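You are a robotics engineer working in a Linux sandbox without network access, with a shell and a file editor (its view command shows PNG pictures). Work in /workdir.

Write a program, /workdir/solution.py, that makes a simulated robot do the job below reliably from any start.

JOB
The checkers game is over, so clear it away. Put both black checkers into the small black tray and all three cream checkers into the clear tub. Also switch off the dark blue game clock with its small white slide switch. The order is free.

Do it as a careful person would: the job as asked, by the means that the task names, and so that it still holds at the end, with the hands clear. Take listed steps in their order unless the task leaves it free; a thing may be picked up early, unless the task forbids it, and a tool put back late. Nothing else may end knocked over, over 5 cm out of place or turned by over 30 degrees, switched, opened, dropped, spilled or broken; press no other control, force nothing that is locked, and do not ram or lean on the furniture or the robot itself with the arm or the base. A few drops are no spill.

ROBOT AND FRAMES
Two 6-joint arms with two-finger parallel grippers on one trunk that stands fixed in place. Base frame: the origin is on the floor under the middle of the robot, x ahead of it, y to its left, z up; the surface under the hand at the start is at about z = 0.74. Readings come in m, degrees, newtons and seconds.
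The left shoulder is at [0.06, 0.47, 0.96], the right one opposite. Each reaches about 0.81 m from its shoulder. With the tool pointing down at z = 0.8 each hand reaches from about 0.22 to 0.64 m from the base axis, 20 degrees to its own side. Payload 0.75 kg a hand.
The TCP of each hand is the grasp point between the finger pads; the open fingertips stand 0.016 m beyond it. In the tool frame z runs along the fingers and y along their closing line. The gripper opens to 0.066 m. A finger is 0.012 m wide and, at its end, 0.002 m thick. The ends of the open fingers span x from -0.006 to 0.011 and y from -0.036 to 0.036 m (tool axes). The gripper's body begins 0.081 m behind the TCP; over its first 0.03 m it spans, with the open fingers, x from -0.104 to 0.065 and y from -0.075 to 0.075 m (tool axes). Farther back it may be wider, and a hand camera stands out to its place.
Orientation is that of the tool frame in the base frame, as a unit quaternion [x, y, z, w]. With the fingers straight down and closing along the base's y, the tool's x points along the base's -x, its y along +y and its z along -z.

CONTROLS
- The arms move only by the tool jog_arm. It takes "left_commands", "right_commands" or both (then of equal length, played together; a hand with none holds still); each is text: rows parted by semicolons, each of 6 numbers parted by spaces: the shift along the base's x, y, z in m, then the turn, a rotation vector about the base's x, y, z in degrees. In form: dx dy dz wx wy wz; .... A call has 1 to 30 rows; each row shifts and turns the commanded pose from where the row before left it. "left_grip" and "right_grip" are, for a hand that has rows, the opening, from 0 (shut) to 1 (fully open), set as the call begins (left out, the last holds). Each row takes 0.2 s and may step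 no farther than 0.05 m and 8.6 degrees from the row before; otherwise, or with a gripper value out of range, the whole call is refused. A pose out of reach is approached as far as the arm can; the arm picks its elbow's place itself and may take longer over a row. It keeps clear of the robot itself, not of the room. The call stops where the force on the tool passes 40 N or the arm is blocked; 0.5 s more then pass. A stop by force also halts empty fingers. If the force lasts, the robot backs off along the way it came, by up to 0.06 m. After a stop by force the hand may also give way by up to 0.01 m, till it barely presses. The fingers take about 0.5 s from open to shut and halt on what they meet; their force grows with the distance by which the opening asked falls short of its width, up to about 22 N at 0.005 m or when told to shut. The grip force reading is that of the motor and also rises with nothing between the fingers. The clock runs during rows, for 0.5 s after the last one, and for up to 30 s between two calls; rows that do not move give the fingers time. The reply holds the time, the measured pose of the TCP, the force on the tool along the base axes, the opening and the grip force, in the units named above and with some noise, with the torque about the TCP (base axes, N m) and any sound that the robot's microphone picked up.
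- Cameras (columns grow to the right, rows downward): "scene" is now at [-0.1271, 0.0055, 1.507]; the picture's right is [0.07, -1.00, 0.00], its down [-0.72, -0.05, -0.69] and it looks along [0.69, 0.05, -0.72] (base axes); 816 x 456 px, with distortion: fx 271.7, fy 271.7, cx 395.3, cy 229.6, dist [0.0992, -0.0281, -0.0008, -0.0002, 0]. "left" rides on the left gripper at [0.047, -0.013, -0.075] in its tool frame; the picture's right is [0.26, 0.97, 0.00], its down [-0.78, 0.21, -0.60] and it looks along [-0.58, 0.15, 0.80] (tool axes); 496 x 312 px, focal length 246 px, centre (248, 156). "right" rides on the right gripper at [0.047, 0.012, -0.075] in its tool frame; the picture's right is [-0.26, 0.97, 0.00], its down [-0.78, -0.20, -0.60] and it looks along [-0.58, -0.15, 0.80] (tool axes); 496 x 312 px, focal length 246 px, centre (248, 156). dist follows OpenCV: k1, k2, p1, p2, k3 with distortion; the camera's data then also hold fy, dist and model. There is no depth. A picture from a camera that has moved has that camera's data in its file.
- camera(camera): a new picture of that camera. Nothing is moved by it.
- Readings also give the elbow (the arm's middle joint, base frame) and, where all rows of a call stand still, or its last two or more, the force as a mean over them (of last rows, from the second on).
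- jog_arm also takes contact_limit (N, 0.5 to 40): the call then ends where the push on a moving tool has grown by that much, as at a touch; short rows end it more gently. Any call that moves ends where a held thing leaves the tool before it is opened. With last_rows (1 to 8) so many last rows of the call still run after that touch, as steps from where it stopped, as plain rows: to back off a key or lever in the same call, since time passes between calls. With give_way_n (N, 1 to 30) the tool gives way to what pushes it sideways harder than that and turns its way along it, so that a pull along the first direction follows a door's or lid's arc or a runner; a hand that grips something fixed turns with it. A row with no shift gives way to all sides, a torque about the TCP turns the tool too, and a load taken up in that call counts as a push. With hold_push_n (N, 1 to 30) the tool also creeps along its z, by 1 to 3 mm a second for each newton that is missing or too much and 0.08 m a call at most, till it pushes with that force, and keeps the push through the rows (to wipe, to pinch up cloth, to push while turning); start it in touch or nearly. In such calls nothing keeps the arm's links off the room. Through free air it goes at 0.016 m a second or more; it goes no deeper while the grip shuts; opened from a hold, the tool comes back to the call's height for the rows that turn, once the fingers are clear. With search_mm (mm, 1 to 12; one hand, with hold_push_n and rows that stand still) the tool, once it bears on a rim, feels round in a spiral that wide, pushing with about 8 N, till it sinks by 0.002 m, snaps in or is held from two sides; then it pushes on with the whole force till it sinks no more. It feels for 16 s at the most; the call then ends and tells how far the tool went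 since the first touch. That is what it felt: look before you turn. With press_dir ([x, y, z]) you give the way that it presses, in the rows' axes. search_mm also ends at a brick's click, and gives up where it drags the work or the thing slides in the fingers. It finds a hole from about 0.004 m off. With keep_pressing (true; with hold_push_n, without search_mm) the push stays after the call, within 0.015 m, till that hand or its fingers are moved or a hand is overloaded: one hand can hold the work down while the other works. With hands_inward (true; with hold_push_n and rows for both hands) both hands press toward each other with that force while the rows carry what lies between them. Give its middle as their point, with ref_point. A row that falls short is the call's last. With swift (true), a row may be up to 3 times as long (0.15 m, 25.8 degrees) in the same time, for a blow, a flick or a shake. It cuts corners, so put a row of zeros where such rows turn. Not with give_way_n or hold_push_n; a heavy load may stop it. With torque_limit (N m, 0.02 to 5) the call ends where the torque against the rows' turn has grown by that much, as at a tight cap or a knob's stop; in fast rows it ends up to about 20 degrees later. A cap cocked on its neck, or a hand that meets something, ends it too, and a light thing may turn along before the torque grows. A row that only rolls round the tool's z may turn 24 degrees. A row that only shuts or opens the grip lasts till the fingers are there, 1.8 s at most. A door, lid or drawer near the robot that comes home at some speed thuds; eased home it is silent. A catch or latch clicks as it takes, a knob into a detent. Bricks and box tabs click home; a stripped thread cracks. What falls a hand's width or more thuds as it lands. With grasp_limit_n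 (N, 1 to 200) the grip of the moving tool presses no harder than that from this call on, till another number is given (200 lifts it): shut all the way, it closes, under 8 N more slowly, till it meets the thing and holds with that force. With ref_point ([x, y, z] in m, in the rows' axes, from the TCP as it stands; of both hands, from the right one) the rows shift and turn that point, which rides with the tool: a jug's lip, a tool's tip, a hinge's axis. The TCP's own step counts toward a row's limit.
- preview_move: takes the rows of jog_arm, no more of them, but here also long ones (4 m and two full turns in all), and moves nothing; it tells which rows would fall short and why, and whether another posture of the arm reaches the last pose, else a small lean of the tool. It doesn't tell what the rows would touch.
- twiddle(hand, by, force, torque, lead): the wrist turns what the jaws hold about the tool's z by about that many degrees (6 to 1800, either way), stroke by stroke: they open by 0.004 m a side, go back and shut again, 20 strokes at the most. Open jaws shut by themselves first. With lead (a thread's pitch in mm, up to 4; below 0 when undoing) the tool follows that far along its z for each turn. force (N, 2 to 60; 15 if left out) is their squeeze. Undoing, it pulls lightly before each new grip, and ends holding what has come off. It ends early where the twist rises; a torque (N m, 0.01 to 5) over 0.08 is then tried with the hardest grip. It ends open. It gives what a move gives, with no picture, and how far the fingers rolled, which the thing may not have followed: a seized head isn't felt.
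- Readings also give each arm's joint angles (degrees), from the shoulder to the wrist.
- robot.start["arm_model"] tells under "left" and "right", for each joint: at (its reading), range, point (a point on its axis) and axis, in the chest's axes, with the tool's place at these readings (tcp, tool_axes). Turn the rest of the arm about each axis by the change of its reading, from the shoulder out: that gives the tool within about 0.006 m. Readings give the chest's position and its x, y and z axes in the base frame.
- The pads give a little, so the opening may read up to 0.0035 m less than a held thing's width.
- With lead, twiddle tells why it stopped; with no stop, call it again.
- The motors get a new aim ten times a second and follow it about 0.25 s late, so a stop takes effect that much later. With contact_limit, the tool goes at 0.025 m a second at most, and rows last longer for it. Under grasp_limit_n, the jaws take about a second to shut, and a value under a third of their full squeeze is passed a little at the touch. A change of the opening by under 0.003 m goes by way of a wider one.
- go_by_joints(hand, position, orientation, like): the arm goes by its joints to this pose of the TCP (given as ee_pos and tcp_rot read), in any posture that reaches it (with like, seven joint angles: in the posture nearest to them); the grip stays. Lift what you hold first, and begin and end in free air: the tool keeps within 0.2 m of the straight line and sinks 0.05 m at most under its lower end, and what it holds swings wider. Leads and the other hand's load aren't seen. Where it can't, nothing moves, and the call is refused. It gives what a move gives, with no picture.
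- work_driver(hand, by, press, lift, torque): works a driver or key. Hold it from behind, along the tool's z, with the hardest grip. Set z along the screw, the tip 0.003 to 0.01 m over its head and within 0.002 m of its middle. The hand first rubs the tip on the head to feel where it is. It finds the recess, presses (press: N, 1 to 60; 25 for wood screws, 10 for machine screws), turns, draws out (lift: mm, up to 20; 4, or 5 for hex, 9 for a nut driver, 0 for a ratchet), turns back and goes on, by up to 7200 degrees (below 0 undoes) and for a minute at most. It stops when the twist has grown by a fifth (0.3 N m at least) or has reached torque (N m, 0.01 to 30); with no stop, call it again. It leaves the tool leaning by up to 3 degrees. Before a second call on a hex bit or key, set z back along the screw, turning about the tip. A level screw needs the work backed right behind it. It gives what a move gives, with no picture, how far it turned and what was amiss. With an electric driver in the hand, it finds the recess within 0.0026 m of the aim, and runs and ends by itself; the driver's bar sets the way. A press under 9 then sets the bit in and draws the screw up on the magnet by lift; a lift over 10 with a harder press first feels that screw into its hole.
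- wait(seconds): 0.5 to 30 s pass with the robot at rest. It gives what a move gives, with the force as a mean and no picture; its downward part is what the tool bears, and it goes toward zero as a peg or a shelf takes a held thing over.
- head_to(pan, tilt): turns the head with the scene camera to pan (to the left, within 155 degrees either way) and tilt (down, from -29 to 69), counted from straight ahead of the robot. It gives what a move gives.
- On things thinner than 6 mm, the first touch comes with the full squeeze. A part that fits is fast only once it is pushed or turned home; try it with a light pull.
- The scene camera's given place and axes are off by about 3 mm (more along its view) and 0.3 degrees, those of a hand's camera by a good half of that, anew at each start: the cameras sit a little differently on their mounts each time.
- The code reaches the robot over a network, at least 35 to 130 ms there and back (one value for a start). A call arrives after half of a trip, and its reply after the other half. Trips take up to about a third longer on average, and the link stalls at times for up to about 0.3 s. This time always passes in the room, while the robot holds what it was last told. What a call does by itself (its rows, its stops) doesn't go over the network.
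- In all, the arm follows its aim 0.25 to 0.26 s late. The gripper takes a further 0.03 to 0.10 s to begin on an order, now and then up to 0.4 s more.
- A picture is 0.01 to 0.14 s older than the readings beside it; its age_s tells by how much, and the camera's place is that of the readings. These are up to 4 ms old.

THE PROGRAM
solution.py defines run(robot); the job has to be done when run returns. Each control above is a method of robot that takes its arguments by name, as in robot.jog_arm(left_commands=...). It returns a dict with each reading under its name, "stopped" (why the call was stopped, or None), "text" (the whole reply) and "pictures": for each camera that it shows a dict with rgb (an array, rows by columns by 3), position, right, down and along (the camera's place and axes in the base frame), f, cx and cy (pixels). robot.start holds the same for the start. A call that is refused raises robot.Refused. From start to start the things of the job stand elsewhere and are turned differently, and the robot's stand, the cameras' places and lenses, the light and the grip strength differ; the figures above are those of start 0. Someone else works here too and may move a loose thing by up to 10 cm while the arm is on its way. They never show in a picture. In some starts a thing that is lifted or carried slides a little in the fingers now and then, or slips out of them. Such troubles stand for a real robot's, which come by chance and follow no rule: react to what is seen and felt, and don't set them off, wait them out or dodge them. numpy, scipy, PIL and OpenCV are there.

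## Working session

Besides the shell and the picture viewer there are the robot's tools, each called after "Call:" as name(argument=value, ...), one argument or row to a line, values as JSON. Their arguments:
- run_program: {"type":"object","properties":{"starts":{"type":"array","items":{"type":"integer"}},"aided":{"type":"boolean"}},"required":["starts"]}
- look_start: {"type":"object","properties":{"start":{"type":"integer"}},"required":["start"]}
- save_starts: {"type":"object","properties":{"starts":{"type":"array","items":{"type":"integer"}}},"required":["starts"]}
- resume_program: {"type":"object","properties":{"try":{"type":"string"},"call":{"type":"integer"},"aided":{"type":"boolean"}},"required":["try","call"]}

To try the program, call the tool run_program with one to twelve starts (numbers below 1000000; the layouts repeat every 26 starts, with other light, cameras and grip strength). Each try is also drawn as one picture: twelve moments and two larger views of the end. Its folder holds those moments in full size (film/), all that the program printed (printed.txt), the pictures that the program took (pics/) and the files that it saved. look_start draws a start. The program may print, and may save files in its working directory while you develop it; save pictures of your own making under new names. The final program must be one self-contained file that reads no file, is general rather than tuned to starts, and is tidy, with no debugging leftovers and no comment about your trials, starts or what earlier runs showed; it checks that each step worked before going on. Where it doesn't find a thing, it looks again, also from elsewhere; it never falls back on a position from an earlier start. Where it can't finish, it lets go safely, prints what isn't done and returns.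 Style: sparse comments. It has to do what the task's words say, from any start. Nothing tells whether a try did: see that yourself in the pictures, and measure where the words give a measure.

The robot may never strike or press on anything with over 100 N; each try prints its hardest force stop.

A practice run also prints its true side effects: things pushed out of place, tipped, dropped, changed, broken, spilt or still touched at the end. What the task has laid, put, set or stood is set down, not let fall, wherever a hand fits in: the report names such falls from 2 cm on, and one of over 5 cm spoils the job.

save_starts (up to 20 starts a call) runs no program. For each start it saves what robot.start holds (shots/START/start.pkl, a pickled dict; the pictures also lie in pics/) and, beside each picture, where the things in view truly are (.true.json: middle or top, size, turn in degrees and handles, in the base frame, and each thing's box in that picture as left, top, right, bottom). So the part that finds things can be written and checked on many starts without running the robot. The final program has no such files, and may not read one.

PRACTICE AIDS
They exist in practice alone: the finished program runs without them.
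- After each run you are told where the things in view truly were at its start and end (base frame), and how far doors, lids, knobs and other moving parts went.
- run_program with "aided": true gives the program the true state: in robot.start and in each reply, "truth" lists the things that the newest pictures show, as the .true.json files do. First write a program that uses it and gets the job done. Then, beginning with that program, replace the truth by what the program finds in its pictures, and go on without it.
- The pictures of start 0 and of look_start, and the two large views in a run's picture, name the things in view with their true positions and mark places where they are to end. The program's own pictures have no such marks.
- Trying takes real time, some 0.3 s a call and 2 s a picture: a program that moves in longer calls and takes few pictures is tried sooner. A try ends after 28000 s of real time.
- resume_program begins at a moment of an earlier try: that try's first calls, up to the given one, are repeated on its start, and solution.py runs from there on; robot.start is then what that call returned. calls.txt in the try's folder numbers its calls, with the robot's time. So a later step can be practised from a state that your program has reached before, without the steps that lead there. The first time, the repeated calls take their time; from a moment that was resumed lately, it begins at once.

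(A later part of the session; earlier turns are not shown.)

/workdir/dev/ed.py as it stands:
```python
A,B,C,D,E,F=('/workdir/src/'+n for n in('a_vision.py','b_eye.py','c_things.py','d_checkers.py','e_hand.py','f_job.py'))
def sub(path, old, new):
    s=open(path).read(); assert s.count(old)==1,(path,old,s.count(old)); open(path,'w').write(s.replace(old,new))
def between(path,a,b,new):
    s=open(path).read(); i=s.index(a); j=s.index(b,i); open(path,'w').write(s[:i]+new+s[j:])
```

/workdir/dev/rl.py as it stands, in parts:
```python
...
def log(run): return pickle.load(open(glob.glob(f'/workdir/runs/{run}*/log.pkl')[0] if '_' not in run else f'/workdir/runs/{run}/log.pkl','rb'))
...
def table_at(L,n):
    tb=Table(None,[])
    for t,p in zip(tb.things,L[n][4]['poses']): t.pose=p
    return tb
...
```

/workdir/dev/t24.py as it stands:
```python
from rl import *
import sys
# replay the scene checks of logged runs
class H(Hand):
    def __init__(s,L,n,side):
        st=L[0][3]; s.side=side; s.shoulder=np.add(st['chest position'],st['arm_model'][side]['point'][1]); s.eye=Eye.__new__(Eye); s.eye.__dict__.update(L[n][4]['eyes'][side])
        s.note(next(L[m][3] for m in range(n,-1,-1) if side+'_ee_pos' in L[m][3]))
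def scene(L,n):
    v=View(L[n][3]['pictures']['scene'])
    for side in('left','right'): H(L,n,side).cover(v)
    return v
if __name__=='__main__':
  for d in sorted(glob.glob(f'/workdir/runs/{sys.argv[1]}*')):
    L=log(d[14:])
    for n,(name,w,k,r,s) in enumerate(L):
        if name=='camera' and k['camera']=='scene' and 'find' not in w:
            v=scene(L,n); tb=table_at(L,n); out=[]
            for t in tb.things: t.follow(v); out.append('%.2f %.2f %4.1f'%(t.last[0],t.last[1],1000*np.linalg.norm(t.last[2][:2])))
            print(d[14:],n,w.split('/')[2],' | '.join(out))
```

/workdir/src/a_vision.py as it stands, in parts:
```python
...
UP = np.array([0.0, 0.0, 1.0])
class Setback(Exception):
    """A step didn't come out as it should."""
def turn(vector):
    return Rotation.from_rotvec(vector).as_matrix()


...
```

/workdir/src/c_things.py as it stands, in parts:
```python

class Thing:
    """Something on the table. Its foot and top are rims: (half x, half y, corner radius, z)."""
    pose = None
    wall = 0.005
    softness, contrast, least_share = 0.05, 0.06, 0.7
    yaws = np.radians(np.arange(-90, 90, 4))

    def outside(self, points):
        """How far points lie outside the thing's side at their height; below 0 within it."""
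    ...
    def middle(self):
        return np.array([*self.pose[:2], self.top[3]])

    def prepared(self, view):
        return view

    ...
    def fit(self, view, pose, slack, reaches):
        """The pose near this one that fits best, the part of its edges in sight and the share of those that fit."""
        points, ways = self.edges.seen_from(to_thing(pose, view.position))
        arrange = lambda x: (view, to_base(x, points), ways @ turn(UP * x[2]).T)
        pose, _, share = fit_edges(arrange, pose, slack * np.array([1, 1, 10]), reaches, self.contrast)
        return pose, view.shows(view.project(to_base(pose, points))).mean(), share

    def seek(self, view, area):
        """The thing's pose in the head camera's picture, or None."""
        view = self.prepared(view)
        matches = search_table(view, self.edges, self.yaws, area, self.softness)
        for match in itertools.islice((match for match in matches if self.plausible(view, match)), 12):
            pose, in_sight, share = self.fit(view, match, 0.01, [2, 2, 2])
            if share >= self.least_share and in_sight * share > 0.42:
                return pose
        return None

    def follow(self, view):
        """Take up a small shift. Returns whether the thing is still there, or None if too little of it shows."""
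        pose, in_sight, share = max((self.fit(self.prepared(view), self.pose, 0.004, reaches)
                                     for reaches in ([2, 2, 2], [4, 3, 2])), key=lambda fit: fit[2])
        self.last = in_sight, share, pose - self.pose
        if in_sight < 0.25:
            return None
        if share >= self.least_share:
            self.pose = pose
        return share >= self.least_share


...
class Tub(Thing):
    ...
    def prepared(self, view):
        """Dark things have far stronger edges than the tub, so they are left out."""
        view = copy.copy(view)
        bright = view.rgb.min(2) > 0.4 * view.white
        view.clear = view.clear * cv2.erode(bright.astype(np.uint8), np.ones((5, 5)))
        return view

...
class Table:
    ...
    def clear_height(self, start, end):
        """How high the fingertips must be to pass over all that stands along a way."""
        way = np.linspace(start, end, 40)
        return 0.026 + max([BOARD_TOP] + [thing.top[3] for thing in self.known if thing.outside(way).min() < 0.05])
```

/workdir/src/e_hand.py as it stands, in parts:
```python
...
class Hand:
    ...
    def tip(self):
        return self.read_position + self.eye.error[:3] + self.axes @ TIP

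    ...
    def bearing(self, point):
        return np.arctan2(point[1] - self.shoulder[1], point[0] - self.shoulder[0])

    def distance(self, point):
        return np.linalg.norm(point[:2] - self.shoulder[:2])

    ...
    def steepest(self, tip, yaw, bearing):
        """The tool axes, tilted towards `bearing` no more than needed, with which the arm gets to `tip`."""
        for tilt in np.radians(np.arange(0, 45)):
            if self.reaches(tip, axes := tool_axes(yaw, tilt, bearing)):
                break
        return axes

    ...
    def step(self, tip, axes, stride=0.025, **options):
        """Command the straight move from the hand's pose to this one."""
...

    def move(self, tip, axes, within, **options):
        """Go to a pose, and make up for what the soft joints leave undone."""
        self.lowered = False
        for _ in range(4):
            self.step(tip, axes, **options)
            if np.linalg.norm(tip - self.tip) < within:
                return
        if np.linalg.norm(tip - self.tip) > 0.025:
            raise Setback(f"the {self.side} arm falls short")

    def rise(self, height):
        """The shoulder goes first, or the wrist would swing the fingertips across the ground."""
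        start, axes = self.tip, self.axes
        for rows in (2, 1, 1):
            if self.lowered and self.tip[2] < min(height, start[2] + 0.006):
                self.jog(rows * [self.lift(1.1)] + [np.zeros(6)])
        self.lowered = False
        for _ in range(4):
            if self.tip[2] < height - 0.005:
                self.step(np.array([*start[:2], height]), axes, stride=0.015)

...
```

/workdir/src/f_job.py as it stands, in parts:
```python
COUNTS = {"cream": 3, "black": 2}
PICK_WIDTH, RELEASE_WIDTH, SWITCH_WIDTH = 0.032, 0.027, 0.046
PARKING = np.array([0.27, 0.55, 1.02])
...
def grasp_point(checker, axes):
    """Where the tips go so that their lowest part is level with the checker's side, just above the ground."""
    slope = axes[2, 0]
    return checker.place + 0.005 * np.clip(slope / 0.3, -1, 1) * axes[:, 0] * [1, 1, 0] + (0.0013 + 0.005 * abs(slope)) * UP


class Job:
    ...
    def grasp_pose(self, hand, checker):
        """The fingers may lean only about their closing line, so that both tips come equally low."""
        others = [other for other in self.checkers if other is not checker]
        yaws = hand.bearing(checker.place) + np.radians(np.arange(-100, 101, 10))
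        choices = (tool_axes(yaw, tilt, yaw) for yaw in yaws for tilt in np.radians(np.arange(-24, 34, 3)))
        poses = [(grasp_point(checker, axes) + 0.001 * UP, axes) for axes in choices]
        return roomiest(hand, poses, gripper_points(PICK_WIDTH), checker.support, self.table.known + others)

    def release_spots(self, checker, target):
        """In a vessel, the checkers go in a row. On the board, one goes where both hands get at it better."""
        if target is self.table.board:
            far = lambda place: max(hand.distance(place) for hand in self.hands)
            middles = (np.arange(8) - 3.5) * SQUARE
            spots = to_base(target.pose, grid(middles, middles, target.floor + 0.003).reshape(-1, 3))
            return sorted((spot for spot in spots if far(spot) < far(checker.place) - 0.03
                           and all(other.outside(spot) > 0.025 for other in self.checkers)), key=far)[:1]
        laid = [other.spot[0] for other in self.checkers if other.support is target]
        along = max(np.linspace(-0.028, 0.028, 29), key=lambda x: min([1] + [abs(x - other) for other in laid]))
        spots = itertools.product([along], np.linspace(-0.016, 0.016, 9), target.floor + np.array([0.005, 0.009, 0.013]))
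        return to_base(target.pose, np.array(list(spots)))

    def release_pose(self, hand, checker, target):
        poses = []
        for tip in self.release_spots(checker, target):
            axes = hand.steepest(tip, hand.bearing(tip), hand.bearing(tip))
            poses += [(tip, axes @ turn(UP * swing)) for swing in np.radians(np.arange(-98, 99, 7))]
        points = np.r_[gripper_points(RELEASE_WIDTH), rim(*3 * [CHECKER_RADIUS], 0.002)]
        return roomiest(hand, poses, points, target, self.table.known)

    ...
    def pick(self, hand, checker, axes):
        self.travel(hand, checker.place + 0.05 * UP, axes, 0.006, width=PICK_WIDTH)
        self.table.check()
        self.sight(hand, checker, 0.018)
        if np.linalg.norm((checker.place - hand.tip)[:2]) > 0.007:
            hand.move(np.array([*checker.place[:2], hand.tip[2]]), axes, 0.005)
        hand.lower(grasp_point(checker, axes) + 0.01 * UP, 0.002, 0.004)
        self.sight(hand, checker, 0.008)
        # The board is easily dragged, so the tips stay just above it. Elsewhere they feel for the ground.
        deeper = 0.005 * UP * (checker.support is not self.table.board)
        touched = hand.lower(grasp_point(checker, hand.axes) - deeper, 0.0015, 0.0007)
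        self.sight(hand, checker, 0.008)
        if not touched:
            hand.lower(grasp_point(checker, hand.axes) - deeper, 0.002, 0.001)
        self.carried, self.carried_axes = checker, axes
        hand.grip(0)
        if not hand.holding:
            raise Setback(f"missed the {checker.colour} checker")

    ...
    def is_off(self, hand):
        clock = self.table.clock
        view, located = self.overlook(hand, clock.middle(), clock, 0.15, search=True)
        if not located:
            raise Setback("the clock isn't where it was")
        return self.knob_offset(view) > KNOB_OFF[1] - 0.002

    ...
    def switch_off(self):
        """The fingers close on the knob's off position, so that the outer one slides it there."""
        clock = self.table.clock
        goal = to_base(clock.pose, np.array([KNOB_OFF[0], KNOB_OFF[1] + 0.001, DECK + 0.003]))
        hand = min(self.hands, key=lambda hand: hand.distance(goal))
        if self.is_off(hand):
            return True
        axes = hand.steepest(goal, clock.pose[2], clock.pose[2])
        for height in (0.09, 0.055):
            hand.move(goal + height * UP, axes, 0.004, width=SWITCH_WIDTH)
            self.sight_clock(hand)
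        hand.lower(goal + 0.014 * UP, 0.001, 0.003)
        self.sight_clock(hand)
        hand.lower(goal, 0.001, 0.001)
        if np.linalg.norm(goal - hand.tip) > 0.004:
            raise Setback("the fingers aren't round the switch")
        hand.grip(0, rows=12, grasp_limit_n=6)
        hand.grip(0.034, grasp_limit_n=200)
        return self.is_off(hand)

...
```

```bash
cd /workdir && python - <<'E'
import sys; sys.path.insert(0,'dev')
from ed import *
between(E,'    def move(','    def rise(','''    def move(self, tip, axes, within, **options):
        """Go to a pose, and make up for what the soft joints leave undone. The hand may end a little too high."""
        self.lowered = False
        height = tip[2]
        for _ in range(4):
            self.step(np.array([*tip[:2], height]), axes, **options)
            if np.linalg.norm((tip - self.tip)[:2]) < within and -0.01 < self.tip[2] - tip[2] < 0.045:
                return
            height = np.clip(self.tip[2], tip[2], tip[2] + 0.025)
        if np.linalg.norm((tip - self.tip)[:2]) > 0.025:
            raise Setback(f"the {self.side} arm falls short")

''')
sub(C,'return 0.026 + max(','return 0.032 + max(')
sub(F,'(0.0013 + 0.005 * abs(slope))','(0.002 + 0.005 * abs(slope))')
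sub(F,'grasp_point(checker, axes) + 0.001 * UP','grasp_point(checker, axes) + 0.0005 * UP')
sub(F,'deeper = 0.005 * UP','deeper = 0.006 * UP')
sub(F,'KNOB_OFF[1] + 0.001,','KNOB_OFF[1] + 0.002,'); sub(F,'0.027, 0.046','0.027, 0.047'); sub(F,'KNOB_OFF[1] - 0.002','KNOB_OFF[1] - 0.0017')
sub(F,'''        along = max(np.linspace(-0.028, 0.028, 29), key''','''        lean = hand.steepest(target.middle() * [1, 1, 0] + target.floor * UP, 0, hand.bearing(target.middle()))[:, 2]
        row = np.linspace(-0.027, 0.027, 28) + 0.7 * (target.top[3] - target.floor) * (lean @ turn(UP * target.pose[2]))[0]
        along = max(row, key''')
sub(F,'def release_spots(self, checker, target)','def release_spots(self, hand, checker, target)')
sub(F,'self.release_spots(checker, target)','self.release_spots(hand, checker, target)')
sub(F,'far = lambda place: max(hand.distance(place) for hand in self.hands)','far = lambda place: max(either.distance(place) for either in self.hands)')
between(C,'        pose, in_sight, share = max((self.fit(self.prepared','        self.last = in_sight','''        view = self.prepared(view)
        fits = (self.fit(view, self.pose + [x, y, 0], 0.004, [2, 2, 2]) for x in NUDGES for y in NUDGES)
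        pose, in_sight, share = max(fits, key=lambda fit: fit[2] * fit[1])
''')
sub(C,'class Thing:','NUDGES = (0, -0.007, 0.007)\n\n\nclass Thing:')
E
cat > dev/t29.py <<'E'
from t24 import *
rng=np.random.default_rng(1); res={}
for d in sorted(glob.glob('/workdir/runs/010*')+glob.glob('/workdir/runs/009*')):
    L=log(d[14:])
    for n,(name,w,k,r,s) in enumerate(L):
        if name=='camera' and k['camera']=='scene' and 'find' not in w and n%2:
            v=scene(L,n); tb=table_at(L,n)
            for t in(tb.tub,tb.tray,tb.board):
                if not t.follow(v): 
                    if t.last[0]>=.25: print(d[14:],n,t.name,t.last)
                    continue
                res.setdefault((t.name,-1),[]).append((t.last[1],True,0))
                p0=t.pose.copy()
                for r_ in(.008,.013,.02,.03,.05,.08):
                    a=rng.uniform(0,6.28); t.pose=p0+[r_*np.cos(a),r_*np.sin(a),0]; ok=t.follow(v)
                    res.setdefault((t.name,r_),[]).append((t.last[1],ok,np.linalg.norm((t.pose-p0)[:2])))
                t.pose=p0
for k,v in sorted(res.items()):
    good=[s for s,ok,e in v if ok and e<.005]; bad=[(round(s,2),round(e*1000)) for s,ok,e in v if ok and e>=.005]; rej=[s for s,ok,e in v if ok is not None and not ok]
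    print(k,'good',len(good),'min %.2f'%min(good or[0]),'rej',len(rej),'max %.2f'%max(rej or[0]),'BAD',[(float(a),b) for a,b in bad][:12])
E
time python dev/t29.py
```

```text
009_start8 59 clear tub (np.float64(1.0), np.float64(0.04854368932038835), array([0., 0., 0.]))
009_start8 213 board (np.float64(0.9901685393258427), np.float64(0.425531914893617), array([-0., -0.,  0.]))
('black tray', -1) good 26 min 0.76 rej 0 max 0.00 BAD []
('black tray', 0.008) good 25 min 0.73 rej 0 max 0.00 BAD [(0.85, 14)]
('black tray', 0.013) good 19 min 0.64 rej 5 max 0.58 BAD [(0.9, 6), (0.85, 15)]
('black tray', 0.02) good 0 min 0.00 rej 25 max 0.59 BAD []
('black tray', 0.03) good 0 min 0.00 rej 25 max 0.54 BAD []
('black tray', 0.05) good 0 min 0.00 rej 25 max 0.31 BAD []
('black tray', 0.08) good 0 min 0.00 rej 24 max 0.20 BAD []
('board', -1) good 42 min 0.96 rej 0 max 0.00 BAD []
('board', 0.008) good 42 min 0.96 rej 0 max 0.00 BAD []
('board', 0.013) good 41 min 0.95 rej 1 max 0.62 BAD []
('board', 0.02) good 3 min 0.94 rej 38 max 0.59 BAD []
('board', 0.03) good 0 min 0.00 rej 41 max 0.68 BAD []
('board', 0.05) good 0 min 0.00 rej 40 max 0.74 BAD [(0.86, 53)]
('board', 0.08) good 0 min 0.00 rej 37 max 0.67 BAD []
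('clear tub', -1) good 41 min 0.62 rej 0 max 0.00 BAD []
('clear tub', 0.008) good 40 min 0.62 rej 0 max 0.00 BAD [(0.66, 5)]
('clear tub', 0.013) good 18 min 0.57 rej 21 max 0.51 BAD [(0.62, 5), (0.56, 5)]
('clear tub', 0.02) good 0 min 0.00 rej 41 max 0.52 BAD []
('clear tub', 0.03) good 0 min 0.00 rej 40 max 0.46 BAD []
('clear tub', 0.05) good 0 min 0.00 rej 39 max 0.38 BAD []
('clear tub', 0.08) good 0 min 0.00 rej 36 max 0.46 BAD []
real	0m43.349s
user	0m33.819s
sys	0m0.390s
```

```bash
cd /workdir && ls src dev && wc -l src/* && cat src/a_vision.py
```

```text
dev:
base.py
build.py
e1.py
e2.py
ed.py
explib.py
fing.py
fing2.py
kin.py
lg.py
m.png
m2.png
mont.py
replay.py
rl.py
t1.py
t10.py
t11.py
t12.py
t13.py
t14.py
t15.py
t16.py
t17.py
t18.py
t2.py
t20.py
t21.py
t22.py
t23.py
t24.py
t25.py
t26.py
t27.py
t28.py
t29.py
t3.py
t3b.py
t4.py
t5.py
t6.py
t7.py
t8.py
t9.py
v1.py
v2.py
verbose.py
wrap.py

src:
a_vision.py
b_eye.py
c_things.py
d_checkers.py
e_hand.py
f_job.py
  259 src/a_vision.py
   91 src/b_eye.py
  199 src/c_things.py
   57 src/d_checkers.py
  172 src/e_hand.py
  326 src/f_job.py
 1104 total
"""Put the checkers away (black: tray, cream: tub) and switch the game clock off.

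The head camera finds the things by their edges. Close up, each hand finds its own true pose from the
edges of the board or the clock, since the arm's readings are off by several degrees.
"""
import copy
import itertools

import cv2
import numpy as np
from scipy.ndimage import map_coordinates
from scipy.spatial.transform import Rotation

TABLE = 0.74
BOARD_TOP, SQUARE, BOARD_HALF = 0.758, 0.02775, 0.125
CHECKER_RADIUS, CHECKER_HEIGHT = 0.0105, 0.0055
DECK = 0.758
KNOB_ON, KNOB_OFF = np.array([-0.035, -0.064]), np.array([-0.035, -0.052])
UP = np.array([0.0, 0.0, 1.0])


class Setback(Exception):
    """A step didn't come out as it should."""


def turn(vector):
    return Rotation.from_rotvec(vector).as_matrix()


def turn_vector(matrix):
    return Rotation.from_matrix(matrix).as_rotvec()


def to_base(pose, points):
    """Points of a thing that stands at pose (x, y, yaw), in the base frame."""
    return points @ turn(UP * pose[2]).T + [pose[0], pose[1], 0]


def to_thing(pose, points):
    return (points - np.array([pose[0], pose[1], 0])) @ turn(UP * pose[2])


def grid(xs, ys, z):
    x, y = np.meshgrid(xs, ys, indexing="ij")
    return np.stack([x, y, np.full_like(x, z)], -1)


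def sample(image, uv):
    return map_coordinates(image, [uv[..., 1], uv[..., 0]], order=1, mode="nearest")


class View:
    """A picture with its camera. `clear` marks the pixels that the robot doesn't cover."""

    def __init__(self, picture):
        self.rgb = np.asarray(picture["rgb"], np.float32)
        self.grey = cv2.GaussianBlur(self.rgb.mean(2), (0, 0), 0.7)
        self.white = np.quantile(self.grey[::3, ::3], 0.93)
        self.clear = np.ones(self.grey.shape, np.uint8)
        self.position = np.array(picture["position"], float)
        self.axes = np.array([picture["right"], picture["down"], picture["along"]], float).T
        self.focal = np.array([picture["f"], picture.get("fy", picture["f"])])
        self.centre = np.array([picture["cx"], picture["cy"]])
        self.dist = picture.get("dist")

    def placed(self, position, axes):
        view = copy.copy(self)
        view.position, view.axes = position, axes
        return view

    def project(self, points):
        local = (points - self.position) @ self.axes
        xy = np.clip(local[..., :2] / np.maximum(local[..., 2:], 1e-3), -20, 20)
        if self.dist is not None:
            k1, k2, p1, p2, k3 = self.dist
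            x, y = xy[..., 0], xy[..., 1]
            r2 = np.minimum(x * x + y * y, 3.0)
            gain = 1 + r2 * (k1 + r2 * (k2 + r2 * k3))
            xy = np.stack([x * gain + 2 * p1 * x * y + p2 * (r2 + 2 * x * x),
                           y * gain + 2 * p2 * x * y + p1 * (r2 + 2 * y * y)], -1)
        return xy * self.focal + self.centre

    def shows(self, uv):
        rows, columns = self.clear.shape
        u, v = np.rint(uv[..., 0]).astype(int), np.rint(uv[..., 1]).astype(int)
        inside = (u > 1) & (v > 1) & (u < columns - 2) & (v < rows - 2)
        return inside & (self.clear[np.clip(v, 0, rows - 1), np.clip(u, 0, columns - 1)] > 0)

    def cover(self, points, margin):
        hull = cv2.convexHull(np.rint(self.project(points)).astype(np.int32))
        cv2.fillConvexPoly(self.clear, hull, 0)
        cv2.polylines(self.clear, [hull], True, 0, 2 * margin)

    def at_height(self, points, z):
        """Where the lines of sight to these points pass a height."""
        return points + (points - self.position) * (points[..., 2:] - z) / (self.position[2] - points[..., 2:])

    def flatten(self, points):
        """The colours at a grid of points, and which of them can be seen."""
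        uv = self.project(points).astype(np.float32)
        colours = cv2.remap(self.rgb, uv[..., 0], uv[..., 1], cv2.INTER_CUBIC, borderMode=cv2.BORDER_REPLICATE)
        return np.maximum(colours, 0), self.shows(uv)


class Edges:
    """Samples of a thing's edges. Seen from above, the brighter side lies to the left of each one's way."""

    def __init__(self, spacing):
        self.spacing = spacing
        self.points, self.ways, self.faces = np.zeros((3, 0, 3))

    def line(self, start, end, face=UP):
        """`face` is the side from which this edge shows."""
        start, end = np.array(start, float), np.array(end, float)
        length = np.linalg.norm(end - start)
        count = max(1, round(length / self.spacing))
        self.points = np.r_[self.points, start + np.outer((np.arange(count) + 0.5) / count, end - start)]
        self.ways = np.r_[self.ways, np.tile((end - start) / length, (count, 1))]
        self.faces = np.r_[self.faces, np.tile(face, (count, 1))]

    def patch(self, near, far, right, left):
        """A bright rectangle; near and far are (x, z)."""
        corners = [(near[0], right, near[1]), (far[0], right, far[1]),
                   (far[0], left, far[1]), (near[0], left, near[1])]
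        for k in range(4):
            self.line(corners[k - 1], corners[k])

    def body(self, top, foot, see_through=False):
        """The outline of a body darker than the table, from its top and foot rims (anticlockwise)."""
        for k in range(len(top)):
            outward = np.cross(top[k] - top[k - 1], top[k] - foot[k])
            self.line(top[k], top[k - 1], -outward)
            self.line(foot[k], foot[k - 1], outward)
            if see_through:
                self.line(top[k - 1], top[k], outward)

    def seen_from(self, eye):
        shown = np.sum(self.faces * (eye - self.points), 1) > 0
        return self.points[shown], self.ways[shown]


def rim(half_x, half_y, radius, z):
    """A rectangle with round corners, anticlockwise."""
    corners = []
    for k, (sx, sy) in enumerate([(1, 1), (-1, 1), (-1, -1), (1, -1)]):
        for angle in np.pi / 2 * (k + np.array([0, 0.5, 1] if radius else [0])):
            corners.append([sx * (half_x - radius) + radius * np.cos(angle),
                            sy * (half_y - radius) + radius * np.sin(angle), z])
    return np.array(corners)


def board_edges(outline):
    edges = Edges(0.005)
    for i, j in itertools.product(range(8), repeat=2):
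        if (i + j) % 2:
            corners = rim(SQUARE / 2, SQUARE / 2, 0, BOARD_TOP) + [(i - 3.5) * SQUARE, (j - 3.5) * SQUARE, 0]
            for k in range(4):
                way = corners[k] - corners[k - 1]
                edges.line(corners[k - 1] + 0.15 * way, corners[k] - 0.15 * way)
    if outline:
        edges.body(rim(BOARD_HALF, BOARD_HALF, 0, 0.7595), rim(0.1245, 0.1245, 0, 0.745))
    return edges


def clock_edges():
    edges = Edges(0.004)
    for right, left in ((-0.0688, -0.0057), (0.0057, 0.0688)):
        edges.patch((-0.0118, 0.7689), (0.0006, 0.7879), right, left)
    for y in (-0.006, 0.026, 0.058):
        edges.patch((-0.0448, 0.763), (-0.0292, 0.763), y - 0.0114, y + 0.0114)
    front, half, foot, deck = -0.0536, 0.0797, 0.7434, 0.7572
    profile = [(front, deck), (-0.0174, deck), (0.0044, 0.7913), (0.03, 0.7913)]
    for side in (-1, 1):
        for (x0, z0), (x1, z1) in zip(profile, profile[1:]):
            edges.line(*[(x0, side * half, z0), (x1, side * half, z1)][::side], face=(0, -side, 0))
        edges.line(*[(front, side * half, foot), (-front, side * half, foot)][::side], face=(0, side, 0))
    edges.line((front, -half, deck), (front, half, deck), face=(1, 0, 0))
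    edges.line((front, -half, foot), (front, half, foot), face=(-1, 0, 0))
    edges.line((-0.018, -0.075, deck), (-0.018, 0.075, deck))
    return edges


def vessel_edges(top, foot, see_through):
    edges = Edges(0.005)
    edges.body(rim(*top), rim(*foot), see_through)
    return edges


def edge_normals(view, points, ways):
    """Pixels of edge samples and their unit normals, towards the bright side."""
    uv = view.project(points)
    way = view.project(points + 1e-4 * ways) - uv
    way /= np.linalg.norm(way, axis=-1, keepdims=True) + 1e-12
    return uv, np.stack([way[..., 1], -way[..., 0]], -1)


def find_edges(view, uv, normal, reach, contrast):
    """How far along its normal each edge really lies, and whether it was found."""
    steps = np.arange(-reach - 1, reach + 1.01, 0.5)
    profile = sample(view.grey, uv[:, None] + steps[:, None] * normal[:, None])
    rise = profile[:, 2:] - profile[:, :-2]
    rows = np.arange(len(uv))
    peak = 1 + np.argmax(rise[:, 1:-1] * (1 - 0.3 * np.abs(steps[2:-2]) / reach), 1)
    before, top, after = (rise[rows, peak + k] for k in (-1, 0, 1))
    bend = np.minimum(before - 2 * top + after, -1e-6)
    offset = steps[1 + peak] + 0.5 * np.clip(0.5 * (before - after) / bend, -1, 1)
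    found = (top > contrast * (profile[rows, peak + 1] + 20)) & (np.abs(offset) < reach)
    return offset, found & view.shows(uv + offset[:, None] * normal)


def fit_edges(arrange, start, spread, reaches, contrast=0.06):
    """Fit the parameters from which arrange() gives (view, points, ways), near `start` as `spread` allows.

    Returns them, the number of edge samples that fit and their share of those in sight.
    """
    x = np.array(start, float)
    fits = in_sight = 0
    for reach in reaches:
        view, points, ways = arrange(x)
        uv, normal = edge_normals(view, points, ways)
        offset, found = find_edges(view, uv, normal, reach, contrast)
        slopes = []
        for nudge in np.diag(spread) * 1e-3:
            view, points, _ = arrange(x + nudge)
            slopes.append(np.sum((view.project(points) - uv) * normal, 1) * 1e3)
        slopes = np.array(slopes).T
        step = np.zeros(len(x))
        for scale in np.array([0.6, 0.4, 0.25, 0.25]) * reach:
            weighted = slopes.T * found / (1 + ((offset - slopes @ step) / scale) ** 2) ** 2
            step = np.linalg.solve(weighted @ slopes + 9 * np.eye(len(x)),
                                   weighted @ offset - 9 * (x - start) / spread)
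        x += step * spread
        fits, in_sight = np.sum(found & (np.abs(offset - slopes @ step) < 1)), view.shows(uv).sum()
    return x, fits, fits / max(in_sight, 1)


def search_table(view, edges, yaws, area, softness):
    """Poses in `area` (x from, to, y from, to) at which the edges match the head camera's picture, best first."""
    cell, half = 0.0025, 72
    xs, ys = (np.arange(low - half * cell, high + half * cell, cell) for low, high in (area[:2], area[2:]))
    eye = view.position - [xs.mean(), ys.mean(), 0]
    level_of = lambda points: np.rint((points[:, 2] - TABLE) / 0.0063).astype(int)
    layers = {}
    for level in set(level_of(edges.points)):
        colours, seen = view.flatten(grid(xs, ys, edges.points[level_of(edges.points) == level, 2].mean()))
        slope = np.array(np.gradient(cv2.GaussianBlur(np.log(colours.mean(2) + 20), (0, 0), 1)))
        layers[level] = (slope * seen / (np.hypot(*slope) + softness)).astype(np.float32)
    matches = []
    for yaw in yaws:
        spin = turn(UP * yaw)
        points, ways = (part @ spin.T for part in edges.seen_from(eye @ spin))
        cells = np.rint(points[:, :2] / cell).astype(int) + half
        score = np.zeros((len(xs) - 2 * half, len(ys) - 2 * half), np.float32)
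        for level, (i, j), (way_x, way_y, _) in zip(level_of(points), cells, ways):
            window = layers[level][:, i:i + score.shape[0], j:j + score.shape[1]]
            score += np.float32(way_x) * window[1] - np.float32(way_y) * window[0]
        peaks = np.argwhere((score == cv2.dilate(score, np.ones((15, 15)))) & (score > 0.2 * len(points)))
        matches += [(score[i, j] / len(points), xs[i + half], ys[j + half], yaw) for i, j in peaks]
    return [np.array(match[1:]) for match in sorted(matches, reverse=True)[:300]]
```

```bash
cd /workdir && cat src/b_eye.py src/c_things.py
```

```text
# A finger in the tool frame, y counted outward from its pad.
TIP = np.array([0.0036, 0.0, 0.0165])
FINGER_OUTLINE = np.array([[0.0132, 0.0166, -0.0115], [0.0088, 0.0002, 0.0165],
                           [-0.0015, 0.0, 0.0165], [-0.0114, 0.0028, -0.0115]])
FINGER_SECTIONS = [(0.0165, -0.0015, 0.0088, 0.0, 0.002), (-0.0315, -0.019, 0.0165, 0.003, 0.022),
                   (-0.037, -0.021, 0.019, 0.003, 0.022), (-0.045, -0.024, 0.028, 0.003, 0.022),
                   (-0.062, -0.022, 0.026, 0.003, 0.022)]


def finger_hulls(width):
    """Corners of the convex pieces of both fingers."""
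    rings = [np.array([[x, y, z] for x in (back, front) for y in (inner, outer)])
             for z, back, front, inner, outer in FINGER_SECTIONS]
    return [(np.r_[lower, upper] + [0, width / 2, 0]) * [1, side, 1]
            for side in (-1, 1) for lower, upper in zip(rings, rings[1:])]


class Eye:
    """A hand's camera, and what it has shown of the error in the hand's readings."""

    def __init__(self, picture, position, axes):
        view = View(picture)
        self.given_place = (view.position - position) @ axes
        self.place = self.given_place
        self.lens = Rotation.from_matrix(axes.T @ view.axes).as_matrix()
        self.calibration_fits = 0
        self.error = np.zeros(6)

    def calibrate(self, picture, width):
        """Find where the camera sits on its mount from the fingertips in its picture."""
        edges = Edges(0.002)
        for side in (-1, 1):
            outline = ((FINGER_OUTLINE + [0, width / 2, 0]) * [1, side, 1])[::-side]
            for start, end in zip(outline, outline[1:]):
                edges.line(start, end)
        view = View(picture)
        arrange = lambda x: (view.placed(self.given_place + x, self.lens), edges.points, edges.ways)
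        shift, fits, _ = max((fit_edges(arrange, np.zeros(3), np.full(3, 0.005), reaches, 0.15)
                              for reaches in ([16, 10, 5, 3, 2], [8, 5, 3, 2])), key=lambda fit: fit[1])
        if fits >= max(30, self.calibration_fits):
            self.place, self.calibration_fits = self.given_place + shift, fits

    def view(self, picture, width):
        view = View(picture)
        view.tool_axes = view.axes @ self.lens.T
        view.tool_position = view.position - view.tool_axes @ self.given_place
        in_tool = view.placed(self.place, self.lens)
        for hull in finger_hulls(width):
            in_tool.cover(hull, 3)
        return view

    def corrected(self, view, error):
        axes = turn(error[3:]) @ view.tool_axes
        return view.placed(view.tool_position + error[:3] + axes @ self.place, axes @ self.lens)

    def guesses(self, view, points, ways):
        """The errors, up to 9 degrees round the present one, with which the edges match best."""
        slope = np.array(np.gradient(cv2.GaussianBlur(np.log(view.grey + 20), (0, 0), 2.5)))
        slope *= view.clear / (np.hypot(*slope) + 0.02)
        normal = edge_normals(view, points, ways)[1]
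        leans, twists = np.radians(np.arange(-9, 9.1, 0.9)), np.radians(np.arange(-10, 10.1, 2))
        ranked = []
        for change in itertools.product(leans, leans, twists):
            error = self.error + np.r_[0, 0, 0, change]
            uv = self.corrected(view, error).project(points)
            seen = view.shows(uv)
            u, v = np.rint(uv[seen]).astype(int).T
            ranked.append((np.sum(slope[1, v, u] * normal[seen, 0] + slope[0, v, u] * normal[seen, 1]), error))
        best = []
        for _, error in sorted(ranked, key=lambda entry: -entry[0])[:300]:
            if all(np.linalg.norm(error - other) > np.radians(2.5) for other in best):
                best.append(error)
        return best[:8]

    def locate(self, view, thing, search):
        """Find the error from a thing's edges; False if they don't fit."""
        view = self.corrected(view, self.error)
        points, ways = (thing.edges if search else thing.sharp_edges).seen_from(to_thing(thing.pose, view.position))
        points, ways = to_base(thing.pose, points), ways @ turn(UP * thing.pose[2]).T
        arrange = lambda x: (self.corrected(view, x), points, ways)
        spread = np.array([0.02, 0.02, 0.01, 0.06, 0.06, 0.06] if search else [0.004] * 3 + [0.015] * 3)
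        starts = self.guesses(view, points, ways) if search else [self.error]
        error, fits, share = max((fit_edges(arrange, start, spread, reaches) for start in starts
                                  for reaches in ([16, 10, 6, 3, 2], [6, 4, 3, 2])), key=lambda fit: fit[1] * fit[2])
        self.last = fits, share
        if fits < 40 or share < thing.least_share - 0.1:
            return False
        self.error = error
        return True


NUDGES = (0, -0.007, 0.007)


class Thing:
    """Something on the table. Its foot and top are rims: (half x, half y, corner radius, z)."""
    pose = None
    wall = 0.005
    softness, contrast, least_share = 0.05, 0.06, 0.7
    yaws = np.radians(np.arange(-90, 90, 4))

    def outside(self, points):
        """How far points lie outside the thing's side at their height; below 0 within it."""
        local = to_thing(self.pose, points)
        half_x, half_y, radius = (np.interp(local[..., 2], [self.foot[3], self.top[3]], [self.foot[k], self.top[k]])
                                  for k in range(3))
        x, y = np.abs(local[..., 0]) - half_x + radius, np.abs(local[..., 1]) - half_y + radius
        return np.hypot(np.maximum(x, 0), np.maximum(y, 0)) + np.minimum(np.maximum(x, y), 0) - radius

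    def gap(self, points, within):
        """The room between points and the thing, or its walls from within."""
        aside = -self.outside(points) - self.wall if within else self.outside(points)
        above = points[..., 2] - self.top[3]
        return np.where(above > 0, np.hypot(np.maximum(aside, 0), above), aside)

    def corners(self, margin=0.0):
        grown = np.array([margin, margin, 0, 0])
        return to_base(self.pose, np.r_[rim(*(self.foot + grown)), rim(*(self.top + grown))])

    def middle(self):
        return np.array([*self.pose[:2], self.top[3]])

    def prepared(self, view):
        return view

    def plausible(self, view, pose):
        return True

    def fit(self, view, pose, slack, reaches):
        """The pose near this one that fits best, the part of its edges in sight and the share of those that fit."""
        points, ways = self.edges.seen_from(to_thing(pose, view.position))
        arrange = lambda x: (view, to_base(x, points), ways @ turn(UP * x[2]).T)
        pose, _, share = fit_edges(arrange, pose, slack * np.array([1, 1, 10]), reaches, self.contrast)
        return pose, view.shows(view.project(to_base(pose, points))).mean(), share

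    def seek(self, view, area):
        """The thing's pose in the head camera's picture, or None."""
        view = self.prepared(view)
        matches = search_table(view, self.edges, self.yaws, area, self.softness)
        for match in itertools.islice((match for match in matches if self.plausible(view, match)), 12):
            pose, in_sight, share = self.fit(view, match, 0.01, [2, 2, 2])
            if share >= self.least_share and in_sight * share > 0.42:
                return pose
        return None

    def follow(self, view):
        """Take up a small shift. Returns whether the thing is still there, or None if too little of it shows."""
        view = self.prepared(view)
        fits = (self.fit(view, self.pose + [x, y, 0], 0.004, [2, 2, 2]) for x in NUDGES for y in NUDGES)
        pose, in_sight, share = max(fits, key=lambda fit: fit[2] * fit[1])
        self.last = in_sight, share, pose - self.pose
        if in_sight < 0.25:
            return None
        if share >= self.least_share:
            self.pose = pose
        return share >= self.least_share


class Board(Thing):
    name = "board"
    foot, top, floor = (BOARD_HALF, BOARD_HALF, 0, TABLE), (BOARD_HALF, BOARD_HALF, 0, 0.76), BOARD_TOP
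    wall = 0.01
    edges, sharp_edges = board_edges(outline=True), board_edges(outline=False)
    least_share = 0.85

    def ground(self, view, points):
        """Which of these points on it may hold a checker, and which are bright when bare."""
        squares = to_thing(self.pose, points)[..., :2] / SQUARE
        return self.outside(points) < -0.002, (np.floor(squares).sum(2) % 2 == 1) & (np.abs(squares).max(2) < 4)


class Clock(Thing):
    name = "clock"
    foot, top = (0.054, 0.08, 0, TABLE), (0.054, 0.08, 0, 0.81)
    edges = sharp_edges = clock_edges()
    softness = 0.1
    yaws = np.radians(np.arange(-180, 180, 5))


class Tray(Thing):
    name = "black tray"
    foot, top, floor = (0.052, 0.037, 0.012, TABLE), (0.059, 0.044, 0.014, 0.761), 0.744
    edges = vessel_edges(top, foot, see_through=False)
    softness, contrast, least_share = 0.15, 0.12, 0.6

    def plausible(self, view, pose):
        """Dark within, in all colours, and with bright table around."""
        inside = grid(np.linspace(-0.04, 0.04, 13), np.linspace(-0.025, 0.025, 9), self.top[3])
        around = rim(0.08, 0.06, 0.04, self.top[3])[None]
        inside, around = (colours[seen].max(1) / view.white for colours, seen in
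                          (view.flatten(to_base(pose, points)) for points in (inside, around)))
        return len(inside) > 9 and len(around) > 2 and np.quantile(inside, 0.92) < 0.55 < np.median(around)

    def ground(self, view, points):
        inside = np.maximum(self.outside(points), self.outside(view.at_height(points, self.top[3]))) < 0
        return inside, np.zeros_like(inside)


class Tub(Thing):
    name = "clear tub"
    foot, top, floor = (0.069, 0.034, 0.016, TABLE), (0.081, 0.0405, 0.021, 0.8), 0.744
    edges = vessel_edges(top, foot, see_through=True)
    softness, contrast, least_share = 0.015, 0.02, 0.55

    def prepared(self, view):
        """Dark things have far stronger edges than the tub, so they are left out."""
        view = copy.copy(view)
        bright = view.rgb.min(2) > 0.4 * view.white
        view.clear = view.clear * cv2.erode(bright.astype(np.uint8), np.ones((5, 5)))
        return view

    def ground(self, view, points):
        inside = self.outside(points) < 0.004
        return inside, inside


class Checker(Thing):
    """It keeps its spot on its support when that shifts."""

    def __init__(self, colour, support, place, score):
        self.colour, self.support, self.score = colour, support, score
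        self.spot = to_thing(support.pose, np.array([place[0], place[1], support.floor]))
        self.foot, self.top = ((*3 * [CHECKER_RADIUS], support.floor + z) for z in (0, CHECKER_HEIGHT))

    @property
    def place(self):
        """The middle of its underside."""
        return to_base(self.support.pose, self.spot)

    @property
    def pose(self):
        return self.place * [1, 1, 0]


class Table:
    """Where the things stand, as the head camera sees them."""
    pose, floor = np.zeros(3), TABLE
    area = (0.22, 0.78, -0.55, 0.7)

    def __init__(self, robot, hands):
        self.robot, self.hands = robot, hands
        self.board, self.clock, self.tray, self.tub = self.things = Board(), Clock(), Tray(), Tub()

    def view(self):
        view = View(self.robot.camera(camera="scene")["pictures"]["scene"])
        for hand in self.hands:
            hand.cover(view)
        return view

    def find(self, things):
        """Look for these things; returns those that don't show."""
        view, missing = self.view(), []
        for thing in self.things:
            pose = thing.seek(view, self.area) if thing in things else thing.pose
            if pose is not None:
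                thing.pose = pose
            elif thing.pose is None or not thing.follow(view):
                thing.pose = None
                missing.append(thing)
                continue
            view.cover(thing.corners(), 1)
        return missing

    @property
    def known(self):
        return [thing for thing in self.things if thing.pose is not None]

    def check(self, needed=None):
        """Make sure that the vessels and the clock haven't left their places, and keep up with the board."""
        view = self.view()
        self.board.follow(view)
        for thing in self.known[1:]:
            stays = thing.follow(view)
            if not stays and (stays is not None or thing is needed):
                raise Setback(f"the {thing.name} isn't where it was")

    def ground(self, view, points):
        free = copy.copy(view)
        free.clear = view.clear.copy()
        for thing in (self.board, self.clock, self.tray):
            free.cover(thing.corners(0.003), 1)
        usable = free.shows(view.project(points)) & (self.tub.outside(points) > -0.004)
        return usable, usable

    def clear_height(self, start, end):
        """How high the fingertips must be to pass over all that stands along a way."""
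        way = np.linspace(start, end, 40)
        return 0.032 + max([BOARD_TOP] + [thing.top[3] for thing in self.known if thing.outside(way).min() < 0.05])
```

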